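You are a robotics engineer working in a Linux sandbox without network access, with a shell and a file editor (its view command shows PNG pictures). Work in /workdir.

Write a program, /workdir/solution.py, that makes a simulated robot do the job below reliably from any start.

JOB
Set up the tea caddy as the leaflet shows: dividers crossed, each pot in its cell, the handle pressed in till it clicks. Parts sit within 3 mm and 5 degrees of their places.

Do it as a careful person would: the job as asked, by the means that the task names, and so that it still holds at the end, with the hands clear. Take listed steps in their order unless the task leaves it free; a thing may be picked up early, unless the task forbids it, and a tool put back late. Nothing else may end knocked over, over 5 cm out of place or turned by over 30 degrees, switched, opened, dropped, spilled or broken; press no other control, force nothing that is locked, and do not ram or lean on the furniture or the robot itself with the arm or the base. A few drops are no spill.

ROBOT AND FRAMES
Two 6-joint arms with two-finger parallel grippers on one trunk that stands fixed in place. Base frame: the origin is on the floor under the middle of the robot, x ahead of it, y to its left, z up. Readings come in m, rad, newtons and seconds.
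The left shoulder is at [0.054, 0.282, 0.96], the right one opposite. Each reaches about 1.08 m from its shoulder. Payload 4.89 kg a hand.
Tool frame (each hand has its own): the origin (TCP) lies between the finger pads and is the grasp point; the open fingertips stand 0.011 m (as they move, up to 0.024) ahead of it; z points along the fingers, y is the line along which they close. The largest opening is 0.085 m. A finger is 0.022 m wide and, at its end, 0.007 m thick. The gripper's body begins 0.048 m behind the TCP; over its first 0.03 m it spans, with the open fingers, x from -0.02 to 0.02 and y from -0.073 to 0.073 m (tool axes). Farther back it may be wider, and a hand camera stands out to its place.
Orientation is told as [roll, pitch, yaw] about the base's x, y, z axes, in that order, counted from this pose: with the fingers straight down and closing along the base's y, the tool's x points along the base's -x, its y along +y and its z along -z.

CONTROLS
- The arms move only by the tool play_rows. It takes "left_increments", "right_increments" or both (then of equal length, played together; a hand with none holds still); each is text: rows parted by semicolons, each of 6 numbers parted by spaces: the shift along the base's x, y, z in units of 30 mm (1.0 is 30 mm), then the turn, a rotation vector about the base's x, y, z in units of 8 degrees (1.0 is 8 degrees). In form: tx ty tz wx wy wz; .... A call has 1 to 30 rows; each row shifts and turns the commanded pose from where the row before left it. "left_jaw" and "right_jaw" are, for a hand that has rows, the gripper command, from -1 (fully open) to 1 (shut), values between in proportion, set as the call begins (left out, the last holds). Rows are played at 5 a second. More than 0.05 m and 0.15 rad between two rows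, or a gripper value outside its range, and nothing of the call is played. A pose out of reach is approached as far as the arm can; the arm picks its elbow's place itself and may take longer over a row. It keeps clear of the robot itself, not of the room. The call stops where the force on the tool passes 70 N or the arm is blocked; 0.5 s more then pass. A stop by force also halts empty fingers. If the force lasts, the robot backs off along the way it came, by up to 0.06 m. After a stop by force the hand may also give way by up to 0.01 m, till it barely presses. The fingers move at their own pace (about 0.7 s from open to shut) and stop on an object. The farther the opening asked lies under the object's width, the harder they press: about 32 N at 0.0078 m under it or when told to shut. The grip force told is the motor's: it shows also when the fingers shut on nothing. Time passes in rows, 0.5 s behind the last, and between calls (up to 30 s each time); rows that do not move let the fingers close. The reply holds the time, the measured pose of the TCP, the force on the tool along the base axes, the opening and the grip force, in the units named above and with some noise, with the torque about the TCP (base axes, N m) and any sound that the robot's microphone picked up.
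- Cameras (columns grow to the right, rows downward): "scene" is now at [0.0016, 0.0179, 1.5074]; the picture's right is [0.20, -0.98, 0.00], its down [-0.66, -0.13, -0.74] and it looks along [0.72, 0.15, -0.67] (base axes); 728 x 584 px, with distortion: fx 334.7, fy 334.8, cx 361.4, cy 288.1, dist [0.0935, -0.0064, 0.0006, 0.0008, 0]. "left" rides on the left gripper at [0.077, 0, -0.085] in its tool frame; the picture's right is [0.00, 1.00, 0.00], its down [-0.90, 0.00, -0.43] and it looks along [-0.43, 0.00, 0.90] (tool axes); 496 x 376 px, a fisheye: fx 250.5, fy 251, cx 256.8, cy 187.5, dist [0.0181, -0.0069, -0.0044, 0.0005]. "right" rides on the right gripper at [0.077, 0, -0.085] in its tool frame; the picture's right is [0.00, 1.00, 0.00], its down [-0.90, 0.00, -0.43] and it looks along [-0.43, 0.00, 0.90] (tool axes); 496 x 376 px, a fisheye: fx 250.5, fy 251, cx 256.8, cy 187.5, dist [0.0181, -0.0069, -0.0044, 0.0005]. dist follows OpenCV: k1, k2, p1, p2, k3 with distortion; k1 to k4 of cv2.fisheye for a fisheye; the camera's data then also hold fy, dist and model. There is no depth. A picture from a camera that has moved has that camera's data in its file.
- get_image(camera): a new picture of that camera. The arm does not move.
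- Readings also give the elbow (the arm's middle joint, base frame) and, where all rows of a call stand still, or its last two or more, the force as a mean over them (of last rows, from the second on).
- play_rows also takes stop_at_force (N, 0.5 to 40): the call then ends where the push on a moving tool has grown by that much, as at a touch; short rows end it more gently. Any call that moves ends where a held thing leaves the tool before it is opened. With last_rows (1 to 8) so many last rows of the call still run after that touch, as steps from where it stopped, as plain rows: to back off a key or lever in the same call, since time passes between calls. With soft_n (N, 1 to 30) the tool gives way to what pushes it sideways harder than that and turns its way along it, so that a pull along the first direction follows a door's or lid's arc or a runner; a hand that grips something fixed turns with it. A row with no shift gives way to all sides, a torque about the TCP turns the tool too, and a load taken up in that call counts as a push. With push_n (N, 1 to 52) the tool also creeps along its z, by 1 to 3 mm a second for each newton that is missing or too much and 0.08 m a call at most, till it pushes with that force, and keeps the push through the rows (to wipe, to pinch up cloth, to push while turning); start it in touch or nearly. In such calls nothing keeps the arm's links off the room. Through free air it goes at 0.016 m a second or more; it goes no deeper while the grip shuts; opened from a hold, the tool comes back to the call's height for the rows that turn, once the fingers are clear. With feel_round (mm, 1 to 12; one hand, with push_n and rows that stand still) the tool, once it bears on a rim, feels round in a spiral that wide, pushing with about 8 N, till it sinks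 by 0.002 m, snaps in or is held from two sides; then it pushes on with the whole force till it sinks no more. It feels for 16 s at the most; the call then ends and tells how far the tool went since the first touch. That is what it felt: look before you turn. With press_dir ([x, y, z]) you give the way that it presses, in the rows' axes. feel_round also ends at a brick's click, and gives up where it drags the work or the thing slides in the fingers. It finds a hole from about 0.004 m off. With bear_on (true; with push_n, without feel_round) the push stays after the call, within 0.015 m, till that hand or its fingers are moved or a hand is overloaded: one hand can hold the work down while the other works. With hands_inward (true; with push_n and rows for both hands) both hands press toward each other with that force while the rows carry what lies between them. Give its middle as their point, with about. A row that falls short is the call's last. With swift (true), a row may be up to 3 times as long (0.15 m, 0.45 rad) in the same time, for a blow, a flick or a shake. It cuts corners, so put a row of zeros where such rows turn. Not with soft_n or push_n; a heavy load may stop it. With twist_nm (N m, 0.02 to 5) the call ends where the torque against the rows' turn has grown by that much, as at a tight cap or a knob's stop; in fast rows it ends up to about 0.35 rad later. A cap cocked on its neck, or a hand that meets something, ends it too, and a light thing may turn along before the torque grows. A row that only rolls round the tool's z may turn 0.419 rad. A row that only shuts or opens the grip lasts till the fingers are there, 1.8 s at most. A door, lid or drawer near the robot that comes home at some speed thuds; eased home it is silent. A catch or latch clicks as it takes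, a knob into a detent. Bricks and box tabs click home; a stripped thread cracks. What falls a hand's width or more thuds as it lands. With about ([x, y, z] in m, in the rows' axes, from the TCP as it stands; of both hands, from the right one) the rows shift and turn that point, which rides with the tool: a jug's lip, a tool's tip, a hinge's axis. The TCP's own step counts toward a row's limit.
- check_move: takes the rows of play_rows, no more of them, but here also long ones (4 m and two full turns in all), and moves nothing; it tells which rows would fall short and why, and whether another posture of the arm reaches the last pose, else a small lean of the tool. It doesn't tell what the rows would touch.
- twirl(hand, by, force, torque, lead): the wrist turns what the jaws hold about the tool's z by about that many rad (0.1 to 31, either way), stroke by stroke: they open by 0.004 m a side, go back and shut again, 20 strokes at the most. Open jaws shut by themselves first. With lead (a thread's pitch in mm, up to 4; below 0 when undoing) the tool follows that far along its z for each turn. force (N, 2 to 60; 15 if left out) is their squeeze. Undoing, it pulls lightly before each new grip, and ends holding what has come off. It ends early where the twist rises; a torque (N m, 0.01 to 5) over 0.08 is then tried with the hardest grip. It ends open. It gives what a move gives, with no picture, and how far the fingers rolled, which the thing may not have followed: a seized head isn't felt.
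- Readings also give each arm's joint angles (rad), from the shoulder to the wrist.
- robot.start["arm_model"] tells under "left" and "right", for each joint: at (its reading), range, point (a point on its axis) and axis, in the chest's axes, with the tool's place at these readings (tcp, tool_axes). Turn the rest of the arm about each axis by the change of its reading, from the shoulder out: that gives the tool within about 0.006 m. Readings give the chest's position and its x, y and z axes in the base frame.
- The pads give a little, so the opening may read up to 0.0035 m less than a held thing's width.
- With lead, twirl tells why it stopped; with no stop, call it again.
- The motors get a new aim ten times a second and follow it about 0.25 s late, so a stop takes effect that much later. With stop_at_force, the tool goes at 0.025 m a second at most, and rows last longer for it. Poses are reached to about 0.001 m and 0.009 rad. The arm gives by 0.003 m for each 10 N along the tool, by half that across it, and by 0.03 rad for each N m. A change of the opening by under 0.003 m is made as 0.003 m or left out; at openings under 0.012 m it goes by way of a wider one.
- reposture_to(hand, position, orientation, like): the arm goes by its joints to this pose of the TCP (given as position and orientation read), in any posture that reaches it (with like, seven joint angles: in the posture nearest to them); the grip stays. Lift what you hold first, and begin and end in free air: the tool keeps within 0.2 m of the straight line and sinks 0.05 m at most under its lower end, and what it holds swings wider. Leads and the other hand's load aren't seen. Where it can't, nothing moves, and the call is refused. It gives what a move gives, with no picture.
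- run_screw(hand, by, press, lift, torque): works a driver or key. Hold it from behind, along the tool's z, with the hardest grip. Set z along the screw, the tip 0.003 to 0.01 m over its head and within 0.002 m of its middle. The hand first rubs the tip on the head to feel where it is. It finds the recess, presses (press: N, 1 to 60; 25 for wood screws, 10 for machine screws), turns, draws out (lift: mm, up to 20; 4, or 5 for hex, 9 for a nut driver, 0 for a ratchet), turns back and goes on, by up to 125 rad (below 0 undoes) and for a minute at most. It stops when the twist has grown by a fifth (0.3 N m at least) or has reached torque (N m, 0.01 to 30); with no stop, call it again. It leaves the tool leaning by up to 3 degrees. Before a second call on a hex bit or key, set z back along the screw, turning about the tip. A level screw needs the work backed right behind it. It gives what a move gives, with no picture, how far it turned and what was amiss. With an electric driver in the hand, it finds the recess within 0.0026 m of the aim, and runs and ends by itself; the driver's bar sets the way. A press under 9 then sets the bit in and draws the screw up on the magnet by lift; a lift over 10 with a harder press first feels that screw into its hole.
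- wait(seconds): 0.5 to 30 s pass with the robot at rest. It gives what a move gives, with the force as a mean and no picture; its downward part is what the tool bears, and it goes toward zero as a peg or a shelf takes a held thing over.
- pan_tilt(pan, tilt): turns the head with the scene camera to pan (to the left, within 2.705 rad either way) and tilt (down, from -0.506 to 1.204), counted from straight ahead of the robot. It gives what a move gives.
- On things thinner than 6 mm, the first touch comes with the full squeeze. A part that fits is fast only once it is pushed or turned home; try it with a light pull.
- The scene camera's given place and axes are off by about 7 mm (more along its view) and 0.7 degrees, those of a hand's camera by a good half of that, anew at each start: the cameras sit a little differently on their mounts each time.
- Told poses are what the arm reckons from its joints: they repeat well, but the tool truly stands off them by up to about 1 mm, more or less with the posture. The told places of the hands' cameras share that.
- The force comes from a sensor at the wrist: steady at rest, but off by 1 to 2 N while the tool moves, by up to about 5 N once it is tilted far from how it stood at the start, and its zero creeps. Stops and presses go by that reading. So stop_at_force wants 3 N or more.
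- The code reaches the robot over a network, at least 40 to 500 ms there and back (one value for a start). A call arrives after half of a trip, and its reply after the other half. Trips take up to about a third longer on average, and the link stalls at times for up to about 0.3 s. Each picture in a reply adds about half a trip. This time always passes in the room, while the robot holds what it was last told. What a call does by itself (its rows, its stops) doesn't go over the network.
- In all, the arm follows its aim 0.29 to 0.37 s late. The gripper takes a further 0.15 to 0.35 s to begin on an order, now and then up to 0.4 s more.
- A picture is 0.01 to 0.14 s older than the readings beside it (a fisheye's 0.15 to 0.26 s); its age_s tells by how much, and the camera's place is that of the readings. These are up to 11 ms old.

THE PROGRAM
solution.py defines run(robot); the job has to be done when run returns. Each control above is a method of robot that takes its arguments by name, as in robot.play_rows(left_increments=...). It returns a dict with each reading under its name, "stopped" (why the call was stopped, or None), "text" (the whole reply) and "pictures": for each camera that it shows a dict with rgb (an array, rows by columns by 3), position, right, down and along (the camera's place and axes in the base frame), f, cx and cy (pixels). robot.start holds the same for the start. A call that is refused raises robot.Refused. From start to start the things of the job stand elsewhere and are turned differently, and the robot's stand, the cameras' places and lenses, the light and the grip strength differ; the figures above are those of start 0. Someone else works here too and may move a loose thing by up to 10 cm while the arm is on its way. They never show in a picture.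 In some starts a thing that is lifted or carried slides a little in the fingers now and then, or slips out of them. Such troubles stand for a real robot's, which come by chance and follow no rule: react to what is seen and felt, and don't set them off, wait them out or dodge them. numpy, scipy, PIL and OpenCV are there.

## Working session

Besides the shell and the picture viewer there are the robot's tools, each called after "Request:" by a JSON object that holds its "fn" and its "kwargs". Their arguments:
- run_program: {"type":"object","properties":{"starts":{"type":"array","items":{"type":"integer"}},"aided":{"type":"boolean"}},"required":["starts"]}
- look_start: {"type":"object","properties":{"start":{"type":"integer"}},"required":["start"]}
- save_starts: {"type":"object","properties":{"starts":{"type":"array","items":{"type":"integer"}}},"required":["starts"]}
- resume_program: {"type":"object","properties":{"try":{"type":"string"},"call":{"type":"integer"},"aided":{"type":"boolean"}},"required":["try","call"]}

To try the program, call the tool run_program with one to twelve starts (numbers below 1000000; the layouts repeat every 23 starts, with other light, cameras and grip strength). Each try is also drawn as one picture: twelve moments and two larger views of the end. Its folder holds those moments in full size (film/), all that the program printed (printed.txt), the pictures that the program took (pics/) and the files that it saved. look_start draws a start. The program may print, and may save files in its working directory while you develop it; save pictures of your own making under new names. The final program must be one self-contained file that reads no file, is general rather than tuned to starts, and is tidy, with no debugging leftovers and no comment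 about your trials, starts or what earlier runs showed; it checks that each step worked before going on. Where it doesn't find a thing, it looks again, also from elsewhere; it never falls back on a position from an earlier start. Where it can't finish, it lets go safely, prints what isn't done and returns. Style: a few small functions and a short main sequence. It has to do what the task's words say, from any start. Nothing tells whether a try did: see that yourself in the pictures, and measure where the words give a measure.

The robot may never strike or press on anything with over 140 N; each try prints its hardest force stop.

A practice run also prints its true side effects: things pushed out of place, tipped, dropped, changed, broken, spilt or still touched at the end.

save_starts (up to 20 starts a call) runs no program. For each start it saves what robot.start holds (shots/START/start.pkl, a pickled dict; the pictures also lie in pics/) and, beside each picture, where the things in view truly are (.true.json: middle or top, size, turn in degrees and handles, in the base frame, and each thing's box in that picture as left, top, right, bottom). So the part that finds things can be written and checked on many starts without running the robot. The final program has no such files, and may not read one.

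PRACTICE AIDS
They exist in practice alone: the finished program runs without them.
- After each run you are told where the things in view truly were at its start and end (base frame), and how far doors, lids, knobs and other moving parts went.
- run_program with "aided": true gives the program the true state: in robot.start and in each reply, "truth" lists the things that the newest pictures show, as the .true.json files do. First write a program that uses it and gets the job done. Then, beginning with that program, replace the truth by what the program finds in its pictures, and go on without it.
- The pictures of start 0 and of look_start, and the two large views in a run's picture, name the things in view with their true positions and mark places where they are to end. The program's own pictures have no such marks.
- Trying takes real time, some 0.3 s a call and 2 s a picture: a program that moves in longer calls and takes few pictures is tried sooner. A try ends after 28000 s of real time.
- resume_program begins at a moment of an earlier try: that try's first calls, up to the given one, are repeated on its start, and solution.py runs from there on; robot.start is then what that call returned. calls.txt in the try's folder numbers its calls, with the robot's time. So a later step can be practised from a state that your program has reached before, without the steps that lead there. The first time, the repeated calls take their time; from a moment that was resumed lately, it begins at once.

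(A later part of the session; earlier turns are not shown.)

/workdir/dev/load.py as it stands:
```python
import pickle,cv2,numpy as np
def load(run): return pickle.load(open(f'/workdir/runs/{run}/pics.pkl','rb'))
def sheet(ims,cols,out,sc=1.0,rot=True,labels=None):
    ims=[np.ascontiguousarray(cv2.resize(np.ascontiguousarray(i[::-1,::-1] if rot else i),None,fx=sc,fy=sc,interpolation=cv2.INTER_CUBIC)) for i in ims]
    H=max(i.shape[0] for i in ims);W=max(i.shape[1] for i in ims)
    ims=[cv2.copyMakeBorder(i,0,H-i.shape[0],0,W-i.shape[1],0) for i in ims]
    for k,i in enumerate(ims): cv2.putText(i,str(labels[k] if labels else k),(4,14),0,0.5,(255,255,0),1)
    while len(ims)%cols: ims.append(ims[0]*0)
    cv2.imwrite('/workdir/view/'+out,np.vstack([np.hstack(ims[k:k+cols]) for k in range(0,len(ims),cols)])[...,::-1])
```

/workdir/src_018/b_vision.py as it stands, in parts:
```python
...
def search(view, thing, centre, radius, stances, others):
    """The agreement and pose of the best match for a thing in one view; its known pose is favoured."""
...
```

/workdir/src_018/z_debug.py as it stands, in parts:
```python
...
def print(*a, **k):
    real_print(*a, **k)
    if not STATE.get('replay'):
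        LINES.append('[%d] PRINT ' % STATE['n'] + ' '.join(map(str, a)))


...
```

```bash
cd /workdir && cat src/f_job.py src/z_debug.py
```

```text
# ---------------------------------------------------------------- handling the parts

IN_RACK = (4 * MM, 1.5 * MM, 0.05 * MM, 0.01, 0.0002, 0.02)
IN_PLACE = (2 * MM, 2 * MM, 0.3 * MM, 0.002, 0.002, 0.02)
AS_GRIPPED = (0.02 * MM, 0.5 * MM, 0.02 * MM, 0.004, 0.0003, 0.006)
AS_SHIFTED = (2 * MM, 0.5 * MM, 2 * MM, 0.004, 0.0003, 0.006)
AS_TWISTED = (4 * MM, 0.5 * MM, 4 * MM, 0.004, 0.05, 0.006)
CAUGHT = 16 * MM


def pick(scene, part, arm, grip):
    """Grips a part after a close look. False if it has moved, so that a new plan is needed."""
    if not arm.calibrated:
        calibrate(scene, arm)
    travel(scene, arm, part.pose @ grip.rock @ grip.tool, opening=grip.opening)
    if not scene.confirm(arm, part.carrier or part):
        return False
    if part.carrier:
        part.local = frame(*part.local[:2, 3], part.seat[2, 3], yaw=heading(part.local))
        if scene.refine(part, IN_RACK, part.pose) < LIKELY:
            raise Mishap(f"the {part.name} is not where it was")
    goal, way = part.pose @ grip.rock @ grip.tool, 0.025 * approach(part.pose @ grip.tool)
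    if not has_room(scene, part, goal, grip.opening):
        return False
    rise = headroom(skyline(scene.things), hand_points(grip.opening), frame(*way) @ goal) * UP
    arm.settle(frame(*way + rise) @ goal, 2)
    arm.probe(-rise, -way, force=5, step=4 * MM)
    shut_on(part, arm, grip, goal)
    return True


def shut_on(part, arm, grip, goal):
    """Shuts the fingers, which should stand at `goal`, and checks that they hold the part."""
    if norm((arm.pose - goal)[:3, 3]) > 5 * MM:
        raise Mishap(f"the fingers met something on the way to the {part.name}")
    arm.go(opening=0.0, still=5)
    note('gripped', arm, part)  # dbg
    if abs(arm.opening - grip.width) > 3.5 * MM:
        raise Mishap(f"the {part.name} is not between the fingers")
    short = apply(inv(arm.pose), goal[:3, 3])
    part.carrier, part.local, arm.held_width = arm, frame(short[0], 0, short[2]) @ inv(grip.tool), arm.opening


def check_grip(scene, part):
    """Measures how a part sits in the fingers. A slide is believed only where it shows clearly."""
    gripped, results, thin = part.pose, [], part.shape in (SHORT, LONG)
    kinds = ((AS_GRIPPED, 0.0), (AS_SHIFTED, 0.1 if thin else 0.0), (AS_TWISTED, 0.15 if thin else 0.06))
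    for slide, (slack, doubt) in itertools.product(np.arange(4) * 4 * MM, kinds):
        part.pose = raised(gripped, -slide)
        results.append((scene.refine(part, slack, part.carrier.pose) - doubt - 0.05 * (slide > 0), part.local))
    part.local = max(results, key=cost_of)[1]
    note('held', part, results)  # dbg


def hand_over(scene, part, given, taker, grip):
    """Passes a part from the hand that holds it by the grip `given` to the other hand."""
    giver = part.carrier
    pose = meeting(scene, part.shape, {giver: given, taker: grip})
    if pose is None:
        raise Mishap(f"there is no room to pass the {part.name} on")
    travel(scene, giver, pose @ inv(part.local))
    travel(scene, taker, part.pose @ grip.tool @ frame(z=-0.1), opening=grip.opening + RELEASE, alone=False)
    try:
        taker.settle(part.pose @ grip.tool @ frame(z=-0.045), 1)
        scene.look(scene.left)
        check_grip(scene, part)
        goal = part.pose @ grip.tool
        taker.settle(goal @ frame(z=-0.04), 1)
        taker.probe(0.04 * goal[:3, 2], force=5, step=4 * MM)
        shut_on(part, taker, grip, goal)
    finally:
        free = scene.partner(part.carrier)
        free.go(opening=(grip if free is taker else given).opening + RELEASE, still=4)
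        free.go(free.aim @ frame(z=-0.1), step=0.015)


def take(scene, part, target):
    """Takes a part up so that it can be set in place. False if a new plan is needed."""
    steps = plan(scene, part, target)
    note('plan', part, steps)  # dbg
    if not pick(scene, part, *steps[0]):
        return False
    for (_, given), step in itertools.pairwise(steps):
        hand_over(scene, part, given, *step)
    return True


def within_reach(scene, part, targets):
    """The first target that suits the way the part is held, turned as is easiest for the arm."""
    arm, heights = part.carrier, skyline(scene.others(part))
    for target in (target for target in targets if arm.calibrated or not target.carrier):
        turn = best_turn(scene, arm, part, pose_of(target), inv(part.local), arm.held_width + RELEASE, heights)[1]
        if turn is not None:
            return target._replace(place=target.place @ turn)
    lay_down(scene, part)
    raise Mishap(f"no place for the {part.name} was in reach")


def take_aim(scene, part, target):
    """Holds the part just over a target, corrected by close looks. False if the target has moved."""
    arm = part.carrier
    travel(scene, arm, pose_of(target) @ inv(part.local))
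    for tries in (1, 4) if target.depth and part.shape is not POT else (2,):
        if not target.carrier:
            scene.look(arm)
        elif not scene.confirm(arm, target.carrier):
            return False
        if arm.calibrated:
            check_grip(scene, part)
        arm.settle(raised(pose_of(target), target.depth + 0.018) @ inv(part.local), tries)
    return True


def lower(part, target):
    """Lowers the held part, feeling round where it catches. True if it came down to the target."""
    arm = part.carrier
    height = (pose_of(target) @ inv(part.local))[2, 3]
    arm.sink(height - 6 * MM)
    note('lowered', arm, height)  # dbg
    for radius in (2, 3, 4):
        if target.depth and arm.holds_on and arm.pose[2, 3] > height + CAUGHT:
            arm.go(push_n=6, feel_round=radius, press_dir=[0, 0, -1])
            note('lowered', arm, height)  # dbg
    if not arm.holds_on:
        raise Mishap(f"the {part.name} slipped out")
    if target.depth and 2.5 * MM < arm.pose[2, 3] - height < CAUGHT:
        arm.sink(height - 6 * MM, force=10)
        note('lowered', arm, height)  # dbg
    return arm.pose[2, 3] < height + CAUGHT


def press(arm):
    """Pushes down, harder each time, until a click is heard. False if there is none."""
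    for force in (25, 32, 40):
        arm.sink(arm.pose[2, 3] - 0.03, force=force, step=3 * MM)
        if arm.reply.get("heard"):
            return True
    return False


def let_go(scene, arm):
    """Opens the fingers a little and lifts the hand clear."""
    arm.go(opening=arm.opening + RELEASE, still=4)
    travel(scene, arm, arm.aim, alone=False)


def lay_down(scene, part):
    """Lays a part on a free spot of the table, just as it is held."""
    arm = part.carrier
    goals = [frame(*(spot - part.middle)[:2]) @ arm.aim for spot in free_spots(scene, part)]
    travel(scene, arm, next((goal for goal in goals if arm.strain(goal) < np.inf), arm.aim))
    arm.sink(TABLE_HEIGHT, step=4 * MM)
    part.ride(None)
    let_go(scene, arm)


def put(scene, part, targets):
    """Sets the held part down at the first target in reach, and checks that it sits there."""
    arm = part.carrier
    for attempt in range(4):
        target = within_reach(scene, part, targets)
        in_line = not attempt and part.misfit(raised(pose_of(target), (part.pose - pose_of(target))[2, 3])) < 2 * MM
        if (in_line or take_aim(scene, part, target)) and lower(part, target):
            break
    else:
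        raise Mishap(f"the {part.name} did not go in")
    clicked = part.shape is HANDLE and target.carrier is scene.caddy and press(arm)
    part.carrier, part.seat, part.local = target.carrier, target.place, target.place
    let_go(scene, arm)
    if arm.calibrated and target.carrier:
        scene.confirm(arm, target.carrier)
        seen = scene.refine(part, IN_PLACE, part.pose) > LIKELY and part.misfit(pose_of(target)) < 4 * MM
        if not (seen or clicked):
            raise Mishap(f"the {part.name} does not sit right")


def recover(scene, part, target):
    """After a mishap: sets the part down if it is still held, or else frees the hands and finds it."""
    if part.carrier in scene.arms and part.carrier.holds_on:
        return put(scene, part, stopovers(scene, part) + [target])
    part.ride(None)
    for arm in scene.arms:
        let_go(scene, arm)
    scene.find_lost(part, [pose_of(target)] + [scene.rack.pose @ slot for slot in [part.slot] if slot is not None])
    if part.misfit(pose_of(target)) < 3 * MM and not (target.depth and part.shape is HANDLE):
        part.ride(target.carrier)
        part.seat = target.place


def bring(scene, part, target):
    """Takes a part to a target. After a mishap it goes on from where the part is then."""
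    troubled = False
    for _ in range(14):
        try:
            if troubled:
                recover(scene, part, target)
                troubled = False
            if part.carrier is target.carrier and np.allclose(part.seat[:, 3], target.place[:, 3]):
                return
            if take(scene, part, target):
                put(scene, part, [target] + stopovers(scene, part))
        except Mishap as mishap:
            print(f"Trying again: {mishap}.")
            troubled = True
    raise Stuck(f"the {part.name} could not be put in its place")


def withdraw(scene):
    """Lays down whatever is still held and takes both hands away."""
    for arm in scene.arms:
        for part in scene.riders(arm):
            lay_down(scene, part)
    for arm in scene.arms:
        travel(scene, arm, arm.rest)


def run(robot):
    scene = Scene(robot)
    note('scene', scene)  # dbg
    try:
        survey(scene)
        for part in scene.parts:
            if part.shape is LONG:
                # The handle stands too close behind the long divider for the hand.
                bring(scene, scene.parts[-1], Target(scene.rack, HANDLE_ASIDE))
            bring(scene, part, Target(scene.caddy, part.home, HANDLING[part.shape].depth))
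    except (Stuck, Mishap, robot.Refused) as reason:
        undone = ", ".join(part.name for part in scene.parts if part.carrier is not scene.caddy)
        print(f"Stopped, as {reason}. Not in place: {undone}.")
    with contextlib.suppress(Mishap, robot.Refused):
        withdraw(scene)


# ---- development only
import pickle, resource, time, traceback
LOG = dict(calls=[], notes=[])
LINES = []
STATE = dict(n=0, t=0.0, truth={}, robot=None)


def fmt(T):
    return '(%.1f %.1f %.1f | %.2f %.2f %.2f)' % (*T[:3, 3] * 1e3, *Rotation.from_matrix(T[:3, :3]).as_euler('xyz', degrees=True))


def note(kind, *a):
    def say(*t):
        line = ' '.join(map(str, ('[%d %.1fs cpu%.0f]' % (STATE['n'], STATE['t'], time.process_time()), *t)))
        LINES.append(line)
        if STATE.get('replay'):
            print(line)
    if kind == 'go':
        arm, goal, opt = a
        r, h = arm.reply, arm.hand
        extra = {k: v for k, v in r.items() if not k.startswith(('left_', 'right_', 'chest', 'head', 'left joints', 'right joints')) and k not in ('text', 'time_s', 'stopped', 'truth', 'pictures')}
        say('  go', h[0], fmt(goal @ DOWN), 'err', np.round((arm.pose - goal)[:3, 3] * 1e3, 1), np.round(turn_between(goal, arm.pose) * 1e3), 'F', r[h + '_ft_force'], 'T', r[h + '_wrist_torque'], 'w %.1f' % (arm.opening * 1e3), r[h + '_grasp_force'], opt or '', (r['stopped'] or '')[:90], extra or '')
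    elif kind == 'match':
        views, thing, score, pose, radius = a
        say('  match', thing.name, 'r%.2f' % radius, '%.2f' % score, fmt(pose), 'd', np.round((pose - thing.pose)[:3, 3] * 1e3, 1))
    elif kind == 'view':
        pass
    elif kind == 'refine':
        scene, part, slack = a
        if not isinstance(part.carrier, Arm):
            say('  refine', part.name, '%.2f' % agreement(scene.view, part, scene.others(part)), fmt(part.pose), 'local', fmt(part.local))
    elif kind == 'held':
        part, results = a
        say('  held', part.name, fmt(part.pose), 'tool', fmt(inv(part.local) @ DOWN), 'pick', int(np.argmax([r[0] for r in results])), np.round([r[0] for r in results], 2).tolist())
    elif kind == 'tumbled':
        views, part, score, pose, centre = a
        say('TUMBLED', part.name, '%.2f' % score, fmt(pose), 'middle', np.round(apply(pose, part.shape.middle) * 1e3, 1), 'views', len(views), 'truth', [(np.round(v[0] * 1e3), v[2]['yaw'], v[2]['tilt']) for k, v in STATE['truth'].items() if part.name.split()[-2:][0] in k and (part.shape is not POT or k == part.name)])
    elif kind == 'calibrated':
        say('calibrated', a[0].hand, fmt(a[0].correction), 'caddy', fmt(a[1].pose), np.round(a[2], 2), 'along', a[3])
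    elif kind == 'lettering':
        if a[1] is not None: say('lettering', a[0], '%.3f' % a[1], 'heading %.1f' % np.degrees(a[2]))
    elif kind == 'plan':
        part, steps = a
        STATE['part'] = part.name
        say('PLAN', part.name, *[('%s cost %.2f w %.0f' % (arm.hand, g.cost, g.width * 1e3), fmt(g.rock @ g.tool @ DOWN)) for arm, g in steps])
    elif kind == 'gripped':
        say('gripped', a[1].name, 'w %.1f' % (a[0].opening * 1e3))
    elif kind == 'lowered':
        say('lowered to %.1f mm over its seat' % ((a[0].pose[2, 3] - a[1]) * 1e3))
    elif kind == 'scene':
        STATE['scene'] = a[0]
    elif kind == 'say':
        say(*a)
    else:
        LOG['notes'].append((kind, STATE['n'], a))
    if kind in ('view', 'match', 'refine', 'held', 'tumbled') and 'hook' in STATE:
        STATE['hook'](kind, *a)


def watch(reply):
    """Prints what truly changed: in the tool's frame for a held thing."""
    reply = STATE['reading'] = {**STATE.get('reading', {}), **reply}
    things = reply.get('truth') or []
    things = things if isinstance(things, list) else things.get('things', [])
    known = STATE['truth']
    for t in things:
        name, c = t['name'], np.array(t.get('centre', [0, 0, 0]))
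        if name.startswith('green mailer'):
            continue
        if name == 'short divider':
            pair = [k for k in known if k.startswith(name)]
            mates = [u for u in things if u['name'] == name]
            if len(pair) < 2 and all(norm(known[k][0] - c) > 0.02 for k in pair):
                name += str(len(pair))
            elif len(mates) == 2 and len(pair) == 2:
                o = np.array([u for u in mates if u is not t][0]['centre'])
                a, b = (known[k][0] for k in pair)
                name = pair[0] if min(norm(a - c), norm(b - o)) <= min(norm(b - c), norm(a - o)) else pair[1]
            else:
                name = min(pair, key=lambda k: norm(known[k][0] - c))
        local = None
        for h in ('left', 'right'):
            T = frame(*reply[h + '_position'], *reply[h + '_orientation']) @ DOWN
            q = apply(inv(T), c)
            if reply[h + '_grasp_force'] > 10 and reply[h + '_width'] > 0.002 and norm(q) < 0.09 and abs(q[1]) < 0.006 and t['name'].replace('caddy ', '') in STATE.get('part', '').replace('first ', '').replace('second ', '').split('|'):
                local = q
        if name in known:
            c0, l0, t0 = known[name]
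            if local is not None and l0 is not None:
                if norm(local - l0) > 0.0022 or (abs(t['tilt'] - t0['tilt']) > 2 and t['tilt'] > t0['tilt']):
                    note('say', '    TRUTH SLID', name, np.round(l0 * 1e3, 1), '->', np.round(local * 1e3, 1), 'tilt', t['tilt'])
                else:
                    local = l0
            elif norm(c - c0) > 0.0018 or abs(t['tilt'] - t0['tilt']) > 1 or abs(wrap((t['yaw'] - t0['yaw']) * DEG)) > 2.5 * DEG:
                if l0 is None and local is None:
                    note('say', '    TRUTH MOVED', name, np.round(c0 * 1e3), t0['yaw'], '->', np.round(c * 1e3), t['yaw'], 'tilt', t['tilt'])
            if l0 is not None and local is None:
                note('say', '    TRUTH LEFT', name, np.round(c * 1e3), t['yaw'], 'tilt', t['tilt'])
        known[name] = c, local, t


class Recorder:
    def __init__(self, robot):
        self.robot, self.start, self.Refused = robot, robot.start, robot.Refused
        LOG['start'] = dict(robot.start)
        LOG['calls'].clear()
        STATE.update(n=0, dropped=collections.Counter())
        STATE['truth'] = {}
        self.random = np.random.default_rng(int(abs(robot.start['left_position'][0] * 1e4) + abs(robot.start['right_position'][1] * 1e7)) + SEED)
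        watch(robot.start)

    def call(self, name, **kw):
        reply = getattr(self.robot, name)(**kw)
        STATE['n'] += 1
        STATE['t'] = reply.get('time_s', STATE['t'])
        LOG['calls'].append((name, kw, dict(reply)))
        watch(reply)
        return reply

    def __getattr__(self, name):
        return functools.partial(self.call, name)

    def play_rows(self, **kw):
        scene = STATE.get('scene')
        for arm in scene.arms:
            key = arm.hand + '_increments'
            for part in scene.riders(arm):
                rows = kw.get(key, '').split(';')
                flat = np.array([[float(v) for v in r.split()] for r in rows if r]).reshape(-1, 6)
                if STATE['dropped'][part.name] < DROPS.get(part.name, 0) and len(kw) == 1 and len(flat) and norm(flat[:, :2].sum(0)) > 2 and STATE.get('dropping'):
                    STATE['dropped'][part.name] += 1
                    k = int(self.random.integers(3, len(rows) - 2))
                    self.call('play_rows', **{key: ';'.join(rows[:k])})
                    note('say', 'INJECTED DROP', part.name, 'row', k, 'of', len(rows))
                    self.call('play_rows', **{key: ';'.join(rows[k:k + 2]), arm.hand + '_jaw': float(1 - 2 * (arm.opening + 0.003) / 0.085)})
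                    reply = dict(self.call('play_rows', **{key: ';'.join(['0 0 0 0 0 0'] * 4), arm.hand + '_jaw': 1.0}))
                    reply['stopped'] = 'injected'
                    return reply
        return self.call('play_rows', **kw)


real_run, real_bring, real_print, real_take_aim = run, bring, print, take_aim


def take_aim(scene, part, target):
    STATE['dropping'] = True
    try:
        return real_take_aim(scene, part, target)
    finally:
        STATE['dropping'] = False


def bring(scene, part, *a):
    if ONLY and part.name not in ONLY:
        return
    try:
        real_bring(scene, part, *a)
    except Stuck as stuck:
        if not GO_ON:
            raise
        print('STUCK', stuck)
        for arm in scene.arms:
            if scene.riders(arm):
                raise
        if part.shape is POT and part.pose[2, 3] < 0:
            part.carrier, part.local = None, frame(z=-9)


def print(*a, **k):
    real_print(*a, **k)
    if not STATE.get('replay'):
        LINES.append('[%d] PRINT ' % STATE['n'] + ' '.join(map(str, a)))


GO_ON, SEED, ONLY, DROPS = True, 0, (), {}
#CONFIG


def run(robot):
    try:
        real_run(Recorder(robot))
    except Exception:
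        print(traceback.format_exc())
    if not STATE.get('replay'):
        LOG['config'] = GO_ON, SEED, ONLY, DROPS
        pickle.dump(LOG, open('log.pkl', 'wb'))
        note('say', 'rss', resource.getrusage(0).ru_maxrss // 1024)
        open('debug.txt', 'w').write('\n'.join(LINES) + '\n')
        LINES.clear()
```

```bash
cd /workdir && ls runs | tail -30 | tr '\n' ' '; echo; grep -h "gripped handle" runs/017_*/debug.txt runs/018_*/debug.txt | sed 's/.*gripped//' | sort | uniq -c | tr '\n' ';'; echo
python - <<'E'
import glob,re,collections
d=collections.defaultdict(list)
for f in sorted(glob.glob('runs/017_*/debug.txt')):
    for l in open(f):
        m=re.search(r'held (.*?) \(.*pick (\d+) \[(.*)\]',l)
        if m: d[m[1].split()[-1] if 'divider' not in m[1] else m[1].split()[-2]].append(max(map(float,m[3].split(','))))
for k,v in d.items(): print(k,len(v),sorted(v)[:12])
E
grep -c feel_round runs/01[5-7]_*/debug.txt | tr '\n' ' '; echo; grep -h "lowered to" runs/017_*/debug.txt | sed 's/.*lowered to //; s/ mm.*//' | sort -n | tr '\n' ' '; cat dev/case.py; cat dev/t3.py
```

```text
009_start9 010_start13 011_start0 012_start0 013_start0 014_start13 015_start0 015_start1 015_start2 015_start4 015_start5 015_start6 016_start10 016_start11 016_start12 016_start14 016_start2 016_start5 016_start7 016_start8 017_start14 017_start15 017_start16 017_start18 017_start20 017_start22 018_start17 018_start19 018_start20 018_start21 
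     22  handle w 16.0;      5  handle w 17.7;      2  handle w 17.8;      4  handle w 17.9;      8  handle w 18.0;
short 20 [0.62, 0.68, 0.68, 0.69, 0.69, 0.7, 0.71, 0.72, 0.72, 0.73, 0.75, 0.76]
handle 15 [0.7, 0.71, 0.72, 0.73, 0.74, 0.74, 0.75, 0.75, 0.75, 0.75, 0.79, 0.8]
long 8 [0.73, 0.75, 0.76, 0.78, 0.8, 0.8, 0.81, 0.83]
pot 30 [0.49, 0.52, 0.55, 0.55, 0.55, 0.55, 0.56, 0.56, 0.56, 0.56, 0.57, 0.57]
runs/015_start0/debug.txt:1 runs/015_start1/debug.txt:2 runs/015_start4/debug.txt:0 runs/015_start6/debug.txt:3 runs/016_start10/debug.txt:1 runs/016_start11/debug.txt:0 runs/016_start12/debug.txt:0 runs/016_start14/debug.txt:0 runs/016_start2/debug.txt:1 runs/016_start5/debug.txt:0 runs/016_start7/debug.txt:0 runs/016_start8/debug.txt:0 runs/017_start14/debug.txt:0 runs/017_start15/debug.txt:0 runs/017_start16/debug.txt:0 runs/017_start18/debug.txt:0 runs/017_start20/debug.txt:0 runs/017_start22/debug.txt:1 
-3.8 -1.4 -1.2 -1.2 -1.2 -1.1 -0.9 -0.8 -0.6 -0.6 -0.5 -0.5 -0.4 -0.4 -0.3 -0.3 -0.2 -0.2 -0.2 -0.0 -0.0 0.0 0.0 0.1 0.1 0.1 0.2 0.2 0.2 0.2 0.2 0.3 0.3 0.3 0.3 0.4 0.4 0.6 0.6 0.6 0.6 0.6 0.7 0.8 0.8 0.9 1.0 1.1 1.1 1.3 1.4 1.5 1.7 19.2 from core import *
from load import sheet
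def case(name):
    d=pickle.load(open(f'/workdir/cases/{name}.pkl','rb'))
    class R: start=d['start']
    sc=Scene(R); allc=sc.things+list(sc.arms)
    for t,(c,seat,local) in zip(sc.things,d['snap']['things']): t.carrier,t.seat,t.local=(None if c is None else allc[c]),seat,local
    for a,(c,cal,lim) in zip(sc.arms,d['snap']['arms']): a.correction,a.calibrated,a.swing_limit=c,cal,lim
    sc.spread=Delaunay(d['snap']['spread']); views=[]
    for pic,op in d['views']:
        sc.left.opening=op; views.append(View(pic,sc.left))
    part=sc.things[d['part']]; part.carrier=None; part.pose=d['pose']
    return sc,part,views,d
def crop(view,things,centre,half=70,sc=3):
    im=overlay(view,things,sc); u,v=(view.pixels(centre[None])[0]*sc).astype(int); h=half*sc
    im=cv2.copyMakeBorder(im,h,h,h,h,cv2.BORDER_CONSTANT); u=np.clip(u,0,im.shape[1]-2*h); v=np.clip(v,0,im.shape[0]-2*h)
    return im[v:v+2*h,u:u+2*h]
def home(sc,part): return Target(sc.caddy,part.home,HANDLING[part.shape].depth)
from core import *
for s in map(int,sys.argv[1:]):
    sc=true_scene(s); left=sc.arms[0]; h=sc.parts[-1]; t0=time.time()
    left.swing_limit = left.posture(raised(h.pose, 0.1) @ DOWN)[0] + 1.5 * DEG
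    left.calibrated=True
    sc.spread = Delaunay([t.middle[:2] for t in sc.things if not t.carrier])
    o=['%d'%s]
    H=lambda p: Target(sc.caddy,p.home,HANDLING[p.shape].depth)
    for p,t in [(p,H(p)) for p in sc.parts[:2]]+[(h,Target(sc.rack,HANDLE_ASIDE))]+[(p,H(p)) for p in sc.parts[2:]]:
        try:
            steps=plan(sc,p,t); arm,g=steps[0]
            room=has_room(sc,p,p.pose@g.rock@g.tool,g.opening)
            p.carrier=arm; p.local=inv(g.tool); arm.held_width=g.width; cal=arm.calibrated; arm.calibrated=True
            r=within_reach(sc,p,[t]+stopovers(sc,p)); arm.calibrated=cal
            o.append('%s%.0f%s/%.1f%s%s%s'%(arm.hand[0],np.degrees(np.arccos(-g.tool[2,2])),'r' if g.rock[1,2] else '',g.cost,'' if room else ' NOROOM','' if r.carrier is t.carrier else ' VIA','' if len(steps)==1 else ' STEPS'))
        except Stuck: o.append('%s NONE'%p.colour[:3])
        p.carrier=t.carrier; p.local=p.seat=t.place
    print(' '.join(o),'%.1fs'%(time.time()-t0),flush=True)
```

```bash
cd /workdir && for f in runs/015_start{0,1,6} runs/016_start{10,2} runs/017_start22; do echo "== $f"; grep -E "PLAN|feel_round|lowered|SLID|MOVED" $f/debug.txt | grep -B3 -A2 feel_round | sed -E 's/go . \(.*\) err/go/; s/\[([0-9]+) [^]]*\]/\1/' | cut -c1-170; done; sed -n 1,60p dev/core.py; cat dev/v2.py
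```

```text
== runs/015_start0
55 PLAN long divider left cost 0.56 grip (0.0 3.8 42.0 | -6.00 0.00 0.00) to caddy (0.0 0.0 10.0 | 0.00 0.00 0.00)
62     TRUTH SLID long divider [-1.   0.6 20.6] -> [-1.1  0.3 20.5] tilt 0
67 lowered to 19.7 mm over its seat
68   go [  0.6   0.6 -20.4] [-1.  1. -0.] F [-0.1, 0.0, 0.9] T [0.01, -0.02, 0.0] w 4.9 29.1 {'push_n': 6, 'feel_round': 2, 'press_dir': [0, 0, -1]} stopped in row 2 (lef
68 lowered to -0.7 mm over its seat
71 PLAN cardamom pot left cost 0.42 grip (-3.4 2.0 82.4 | 0.00 -10.00 -30.00) to caddy (59.0 29.5 10.0 | 0.00 0.00 30.00)
== runs/015_start1
61 PLAN long divider left cost 0.56 grip (0.0 3.8 42.0 | -6.00 0.00 0.00) to caddy (0.0 0.0 10.0 | 0.00 0.00 0.00)
67     TRUTH SLID long divider [-0.6 -0.2 21. ] -> [ 0.4 -0.4 20.7] tilt 0
75 lowered to 20.6 mm over its seat
76   go [  0.3   1.8 -20.2] [ 0. -3.  0.] F [-0.3, -0.4, 1.2] T [0.03, -0.11, 0.0] w 4.9 38.6 {'push_n': 6, 'feel_round': 2, 'press_dir': [0, 0, -1]} stopped in row 2 (le
76 lowered to 0.4 mm over its seat
79 PLAN cardamom pot left cost 0.01 grip (0.0 0.0 80.8 | 0.00 0.00 0.00) to caddy (59.0 29.5 10.0 | 0.00 0.00 -15.00)
--
173     TRUTH MOVED tea caddy [829. 142. 766.] 9.0 -> [829. 140. 766.] 9.0 tilt 0
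173     TRUTH MOVED short divider1 [800. 138. 771.] -81.0 -> [800. 136. 771.] -81.0 tilt 0
173     TRUTH MOVED ginger pot [776. 102. 787.] 152.0 -> [776. 100. 787.] 153.0 tilt 0
173   go [  1.9  -1.  -24.6] [-4. 12. -2.] F [-0.2, -1.0, 4.5] T [0.01, -0.01, -0.05] w 18.1 41.1 {'push_n': 6, 'feel_round': 2, 'press_dir': [0, 0, -1]}  {'the left tool
173 lowered to 0.1 mm over its seat
174 lowered to -1.1 mm over its seat
== runs/015_start6
111 PLAN milk powder pot left cost 0.03 grip (0.0 0.0 80.8 | 0.00 0.00 -30.00) to caddy (59.0 -29.5 10.0 | 0.00 0.00 -15.00)
121     TRUTH SLID milk powder pot [ 0.4  1.  44.4] -> [ 0.3  0.8 48.6] tilt 0
121 lowered to 5.2 mm over its seat
122   go [ 1.4 -0.8  0.2] [  1.  -6. -14.] F [0.6, 2.4, 4.6] T [0.04, -0.09, 0.07] w 37.2 32.8 {'push_n': 6, 'feel_round': 2, 'press_dir': [0, 0, -1]}  {'the left tool we
122 lowered to 5.4 mm over its seat
123   go [ 0.7  3.1 -0.3] [-3.  3. 21.] F [-0.6, 0.6, 3.8] T [-0.04, -0.12, 0.03] w 37.2 32.1 {'push_n': 6, 'feel_round': 3, 'press_dir': [0, 0, -1]}  {'the left tool wen
123 lowered to 5.1 mm over its seat
124     TRUTH MOVED tea caddy [766.  95. 766.] 10.0 -> [767.  97. 766.] 11.0 tilt 0
124     TRUTH MOVED short divider0 [795. 101. 771.] -80.0 -> [796. 103. 771.] -79.0 tilt 0
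124     TRUTH MOVED cardamom pot [821. 134. 787.] 20.0 -> [821. 136. 787.] 21.0 tilt 0
124   go [1.6 4.5 0. ] [ 1.  4. 39.] F [-8.0, 0.5, 4.5] T [0.02, 0.1, 0.06] w 37.2 32.5 {'push_n': 6, 'feel_round': 4, 'press_dir': [0, 0, -1]}  {'the left tool went sinc
124 lowered to 5.1 mm over its seat
129 lowered to 1.0 mm over its seat
== runs/016_start10
52 lowered to -0.7 mm over its seat
55 PLAN long divider left cost 0.53 grip (0.0 3.8 42.0 | -6.00 0.00 0.00) to caddy (0.0 0.0 10.0 | 0.00 0.00 0.00)
69 lowered to 20.5 mm over its seat
70   go [  0.1  -1.  -20.6] [ 4. -0.  4.] F [-0.5, 0.6, 1.7] T [-0.06, 0.06, 0.01] w 4.8 33.0 {'push_n': 6, 'feel_round': 2, 'press_dir': [0, 0, -1]} stopped in row 2 (le
70 lowered to -0.1 mm over its seat
73 PLAN cardamom pot left cost 1.38 grip (-8.1 8.1 83.3 | 0.00 -30.00 -45.00) to caddy (59.0 29.5 10.0 | 0.00 0.00 60.00)
== runs/016_start2
50 lowered to -0.2 mm over its seat
53 PLAN long divider left cost 0.81 grip (0.0 3.8 42.0 | -6.00 0.00 0.00) to caddy (0.0 0.0 10.0 | 0.00 0.00 0.00)
65 lowered to 19.4 mm over its seat
66   go [ -0.6   0.2 -20.5] [-8. -2.  1.] F [0.1, -0.8, 1.3] T [0.08, -0.05, 0.02] w 4.9 41.2 {'push_n': 6, 'feel_round': 2, 'press_dir': [0, 0, -1]} stopped in row 2 (le
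66 lowered to -1.1 mm over its seat
69 PLAN cardamom pot left cost 0.00 grip (0.0 0.0 80.8 | 0.00 0.00 -15.00) to caddy (59.0 29.5 10.0 | 0.00 0.00 90.00)
== runs/017_start22
56 lowered to -0.8 mm over its seat
59 PLAN long divider ('left cost 1.41 w 5', '(-4.2 3.9 43.5 | -6.09 -9.94 1.06)')
73 lowered to 19.2 mm over its seat
74   go [  0.3  -0.2 -20.4] [ 3. -4.  1.] F [-0.3, 0.3, 1.8] T [0.0, 0.04, 0.0] w 4.8 36.1 {'push_n': 6, 'feel_round': 2, 'press_dir': [0, 0, -1]} stopped in row 2 (left 
74 lowered to -1.2 mm over its seat
77 PLAN cardamom pot ('left cost 0.89 w 37', '(-7.5 2.0 83.2 | 0.00 -20.00 -15.00)')
import glob
for _f in sorted(glob.glob('/workdir/src/[a-y]_*.py')): exec(compile(open(_f).read(),_f,'exec'))
class FakeArm:
    def __init__(s,read,h,pic,correction=None):
        s.opening=read[h+'_width']; s.correction=np.eye(4) if correction is None else correction
        T=frame(*read[h+'_position'],*read[h+'_orientation'])@DOWN
        s.mount=inv(T)@View(pic).told
def overlay(view,things,sc=3,gain=1.3):
    im=cv2.resize(np.clip(view.rgb*gain,0,255).astype(np.uint8),None,fx=sc,fy=sc,interpolation=cv2.INTER_CUBIC)
    m=cv2.resize(view.free.astype(np.uint8),None,fx=sc,fy=sc,interpolation=cv2.INTER_NEAREST)
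    cv2.drawContours(im,cv2.findContours(m,cv2.RETR_LIST,cv2.CHAIN_APPROX_NONE)[0],-1,(255,0,255),1)
    for t in things:
        if t.pose is None: continue
        for q in visible_outline(view,t.shape,t.pose,[o for o in things if o is not t and o.pose is not None])[1]:
            x,y=np.round((q+0.5)*sc-0.5).astype(int); im[max(y,0):y+1+(sc>2),max(x,0):x+1+(sc>2)]=(0,255,255)
    return im
def note(*a): pass
import pickle,json,time,sys
def truth(s):
    tr={}
    for c in('scene','left','right'):
        for t in json.load(open(f'/workdir/shots/{s}/pics/000_{c}.true.json'))['things']: tr[t['name']]=t
    return tr
def true_scene(s):
    class R: start=pickle.load(open(f'/workdir/shots/{s}/start.pkl','rb'))
    sc=Scene(R); tr=truth(s)
    P=lambda n: frame(*tr[n]['centre'][:2],.74,yaw=tr[n]['yaw']*DEG)
    sc.caddy.pose=P('tea caddy'); sc.rack.pose=P('caddy handle')@frame(y=-0.051)
    assert norm(sc.parts[-1].pose[:2,3]-tr['caddy handle']['centre'][:2])<0.004
    for p in sc.parts:
        if p.shape is POT: p.pose=P(p.name)@frame(yaw=-tr[p.name]['yaw']*DEG)
    return sc
from case import *
from PIL import Image
ims=[]
for n in sys.argv[1:]:
    sc,part,views,d=case(n)
    ims.append(np.vstack([crop(v,[part] if i else [],part.middle,half=75,sc=2) for i,v in enumerate(views[1:3])]))
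Image.fromarray(np.hstack(ims)).save('/workdir/view/cases.png')
```

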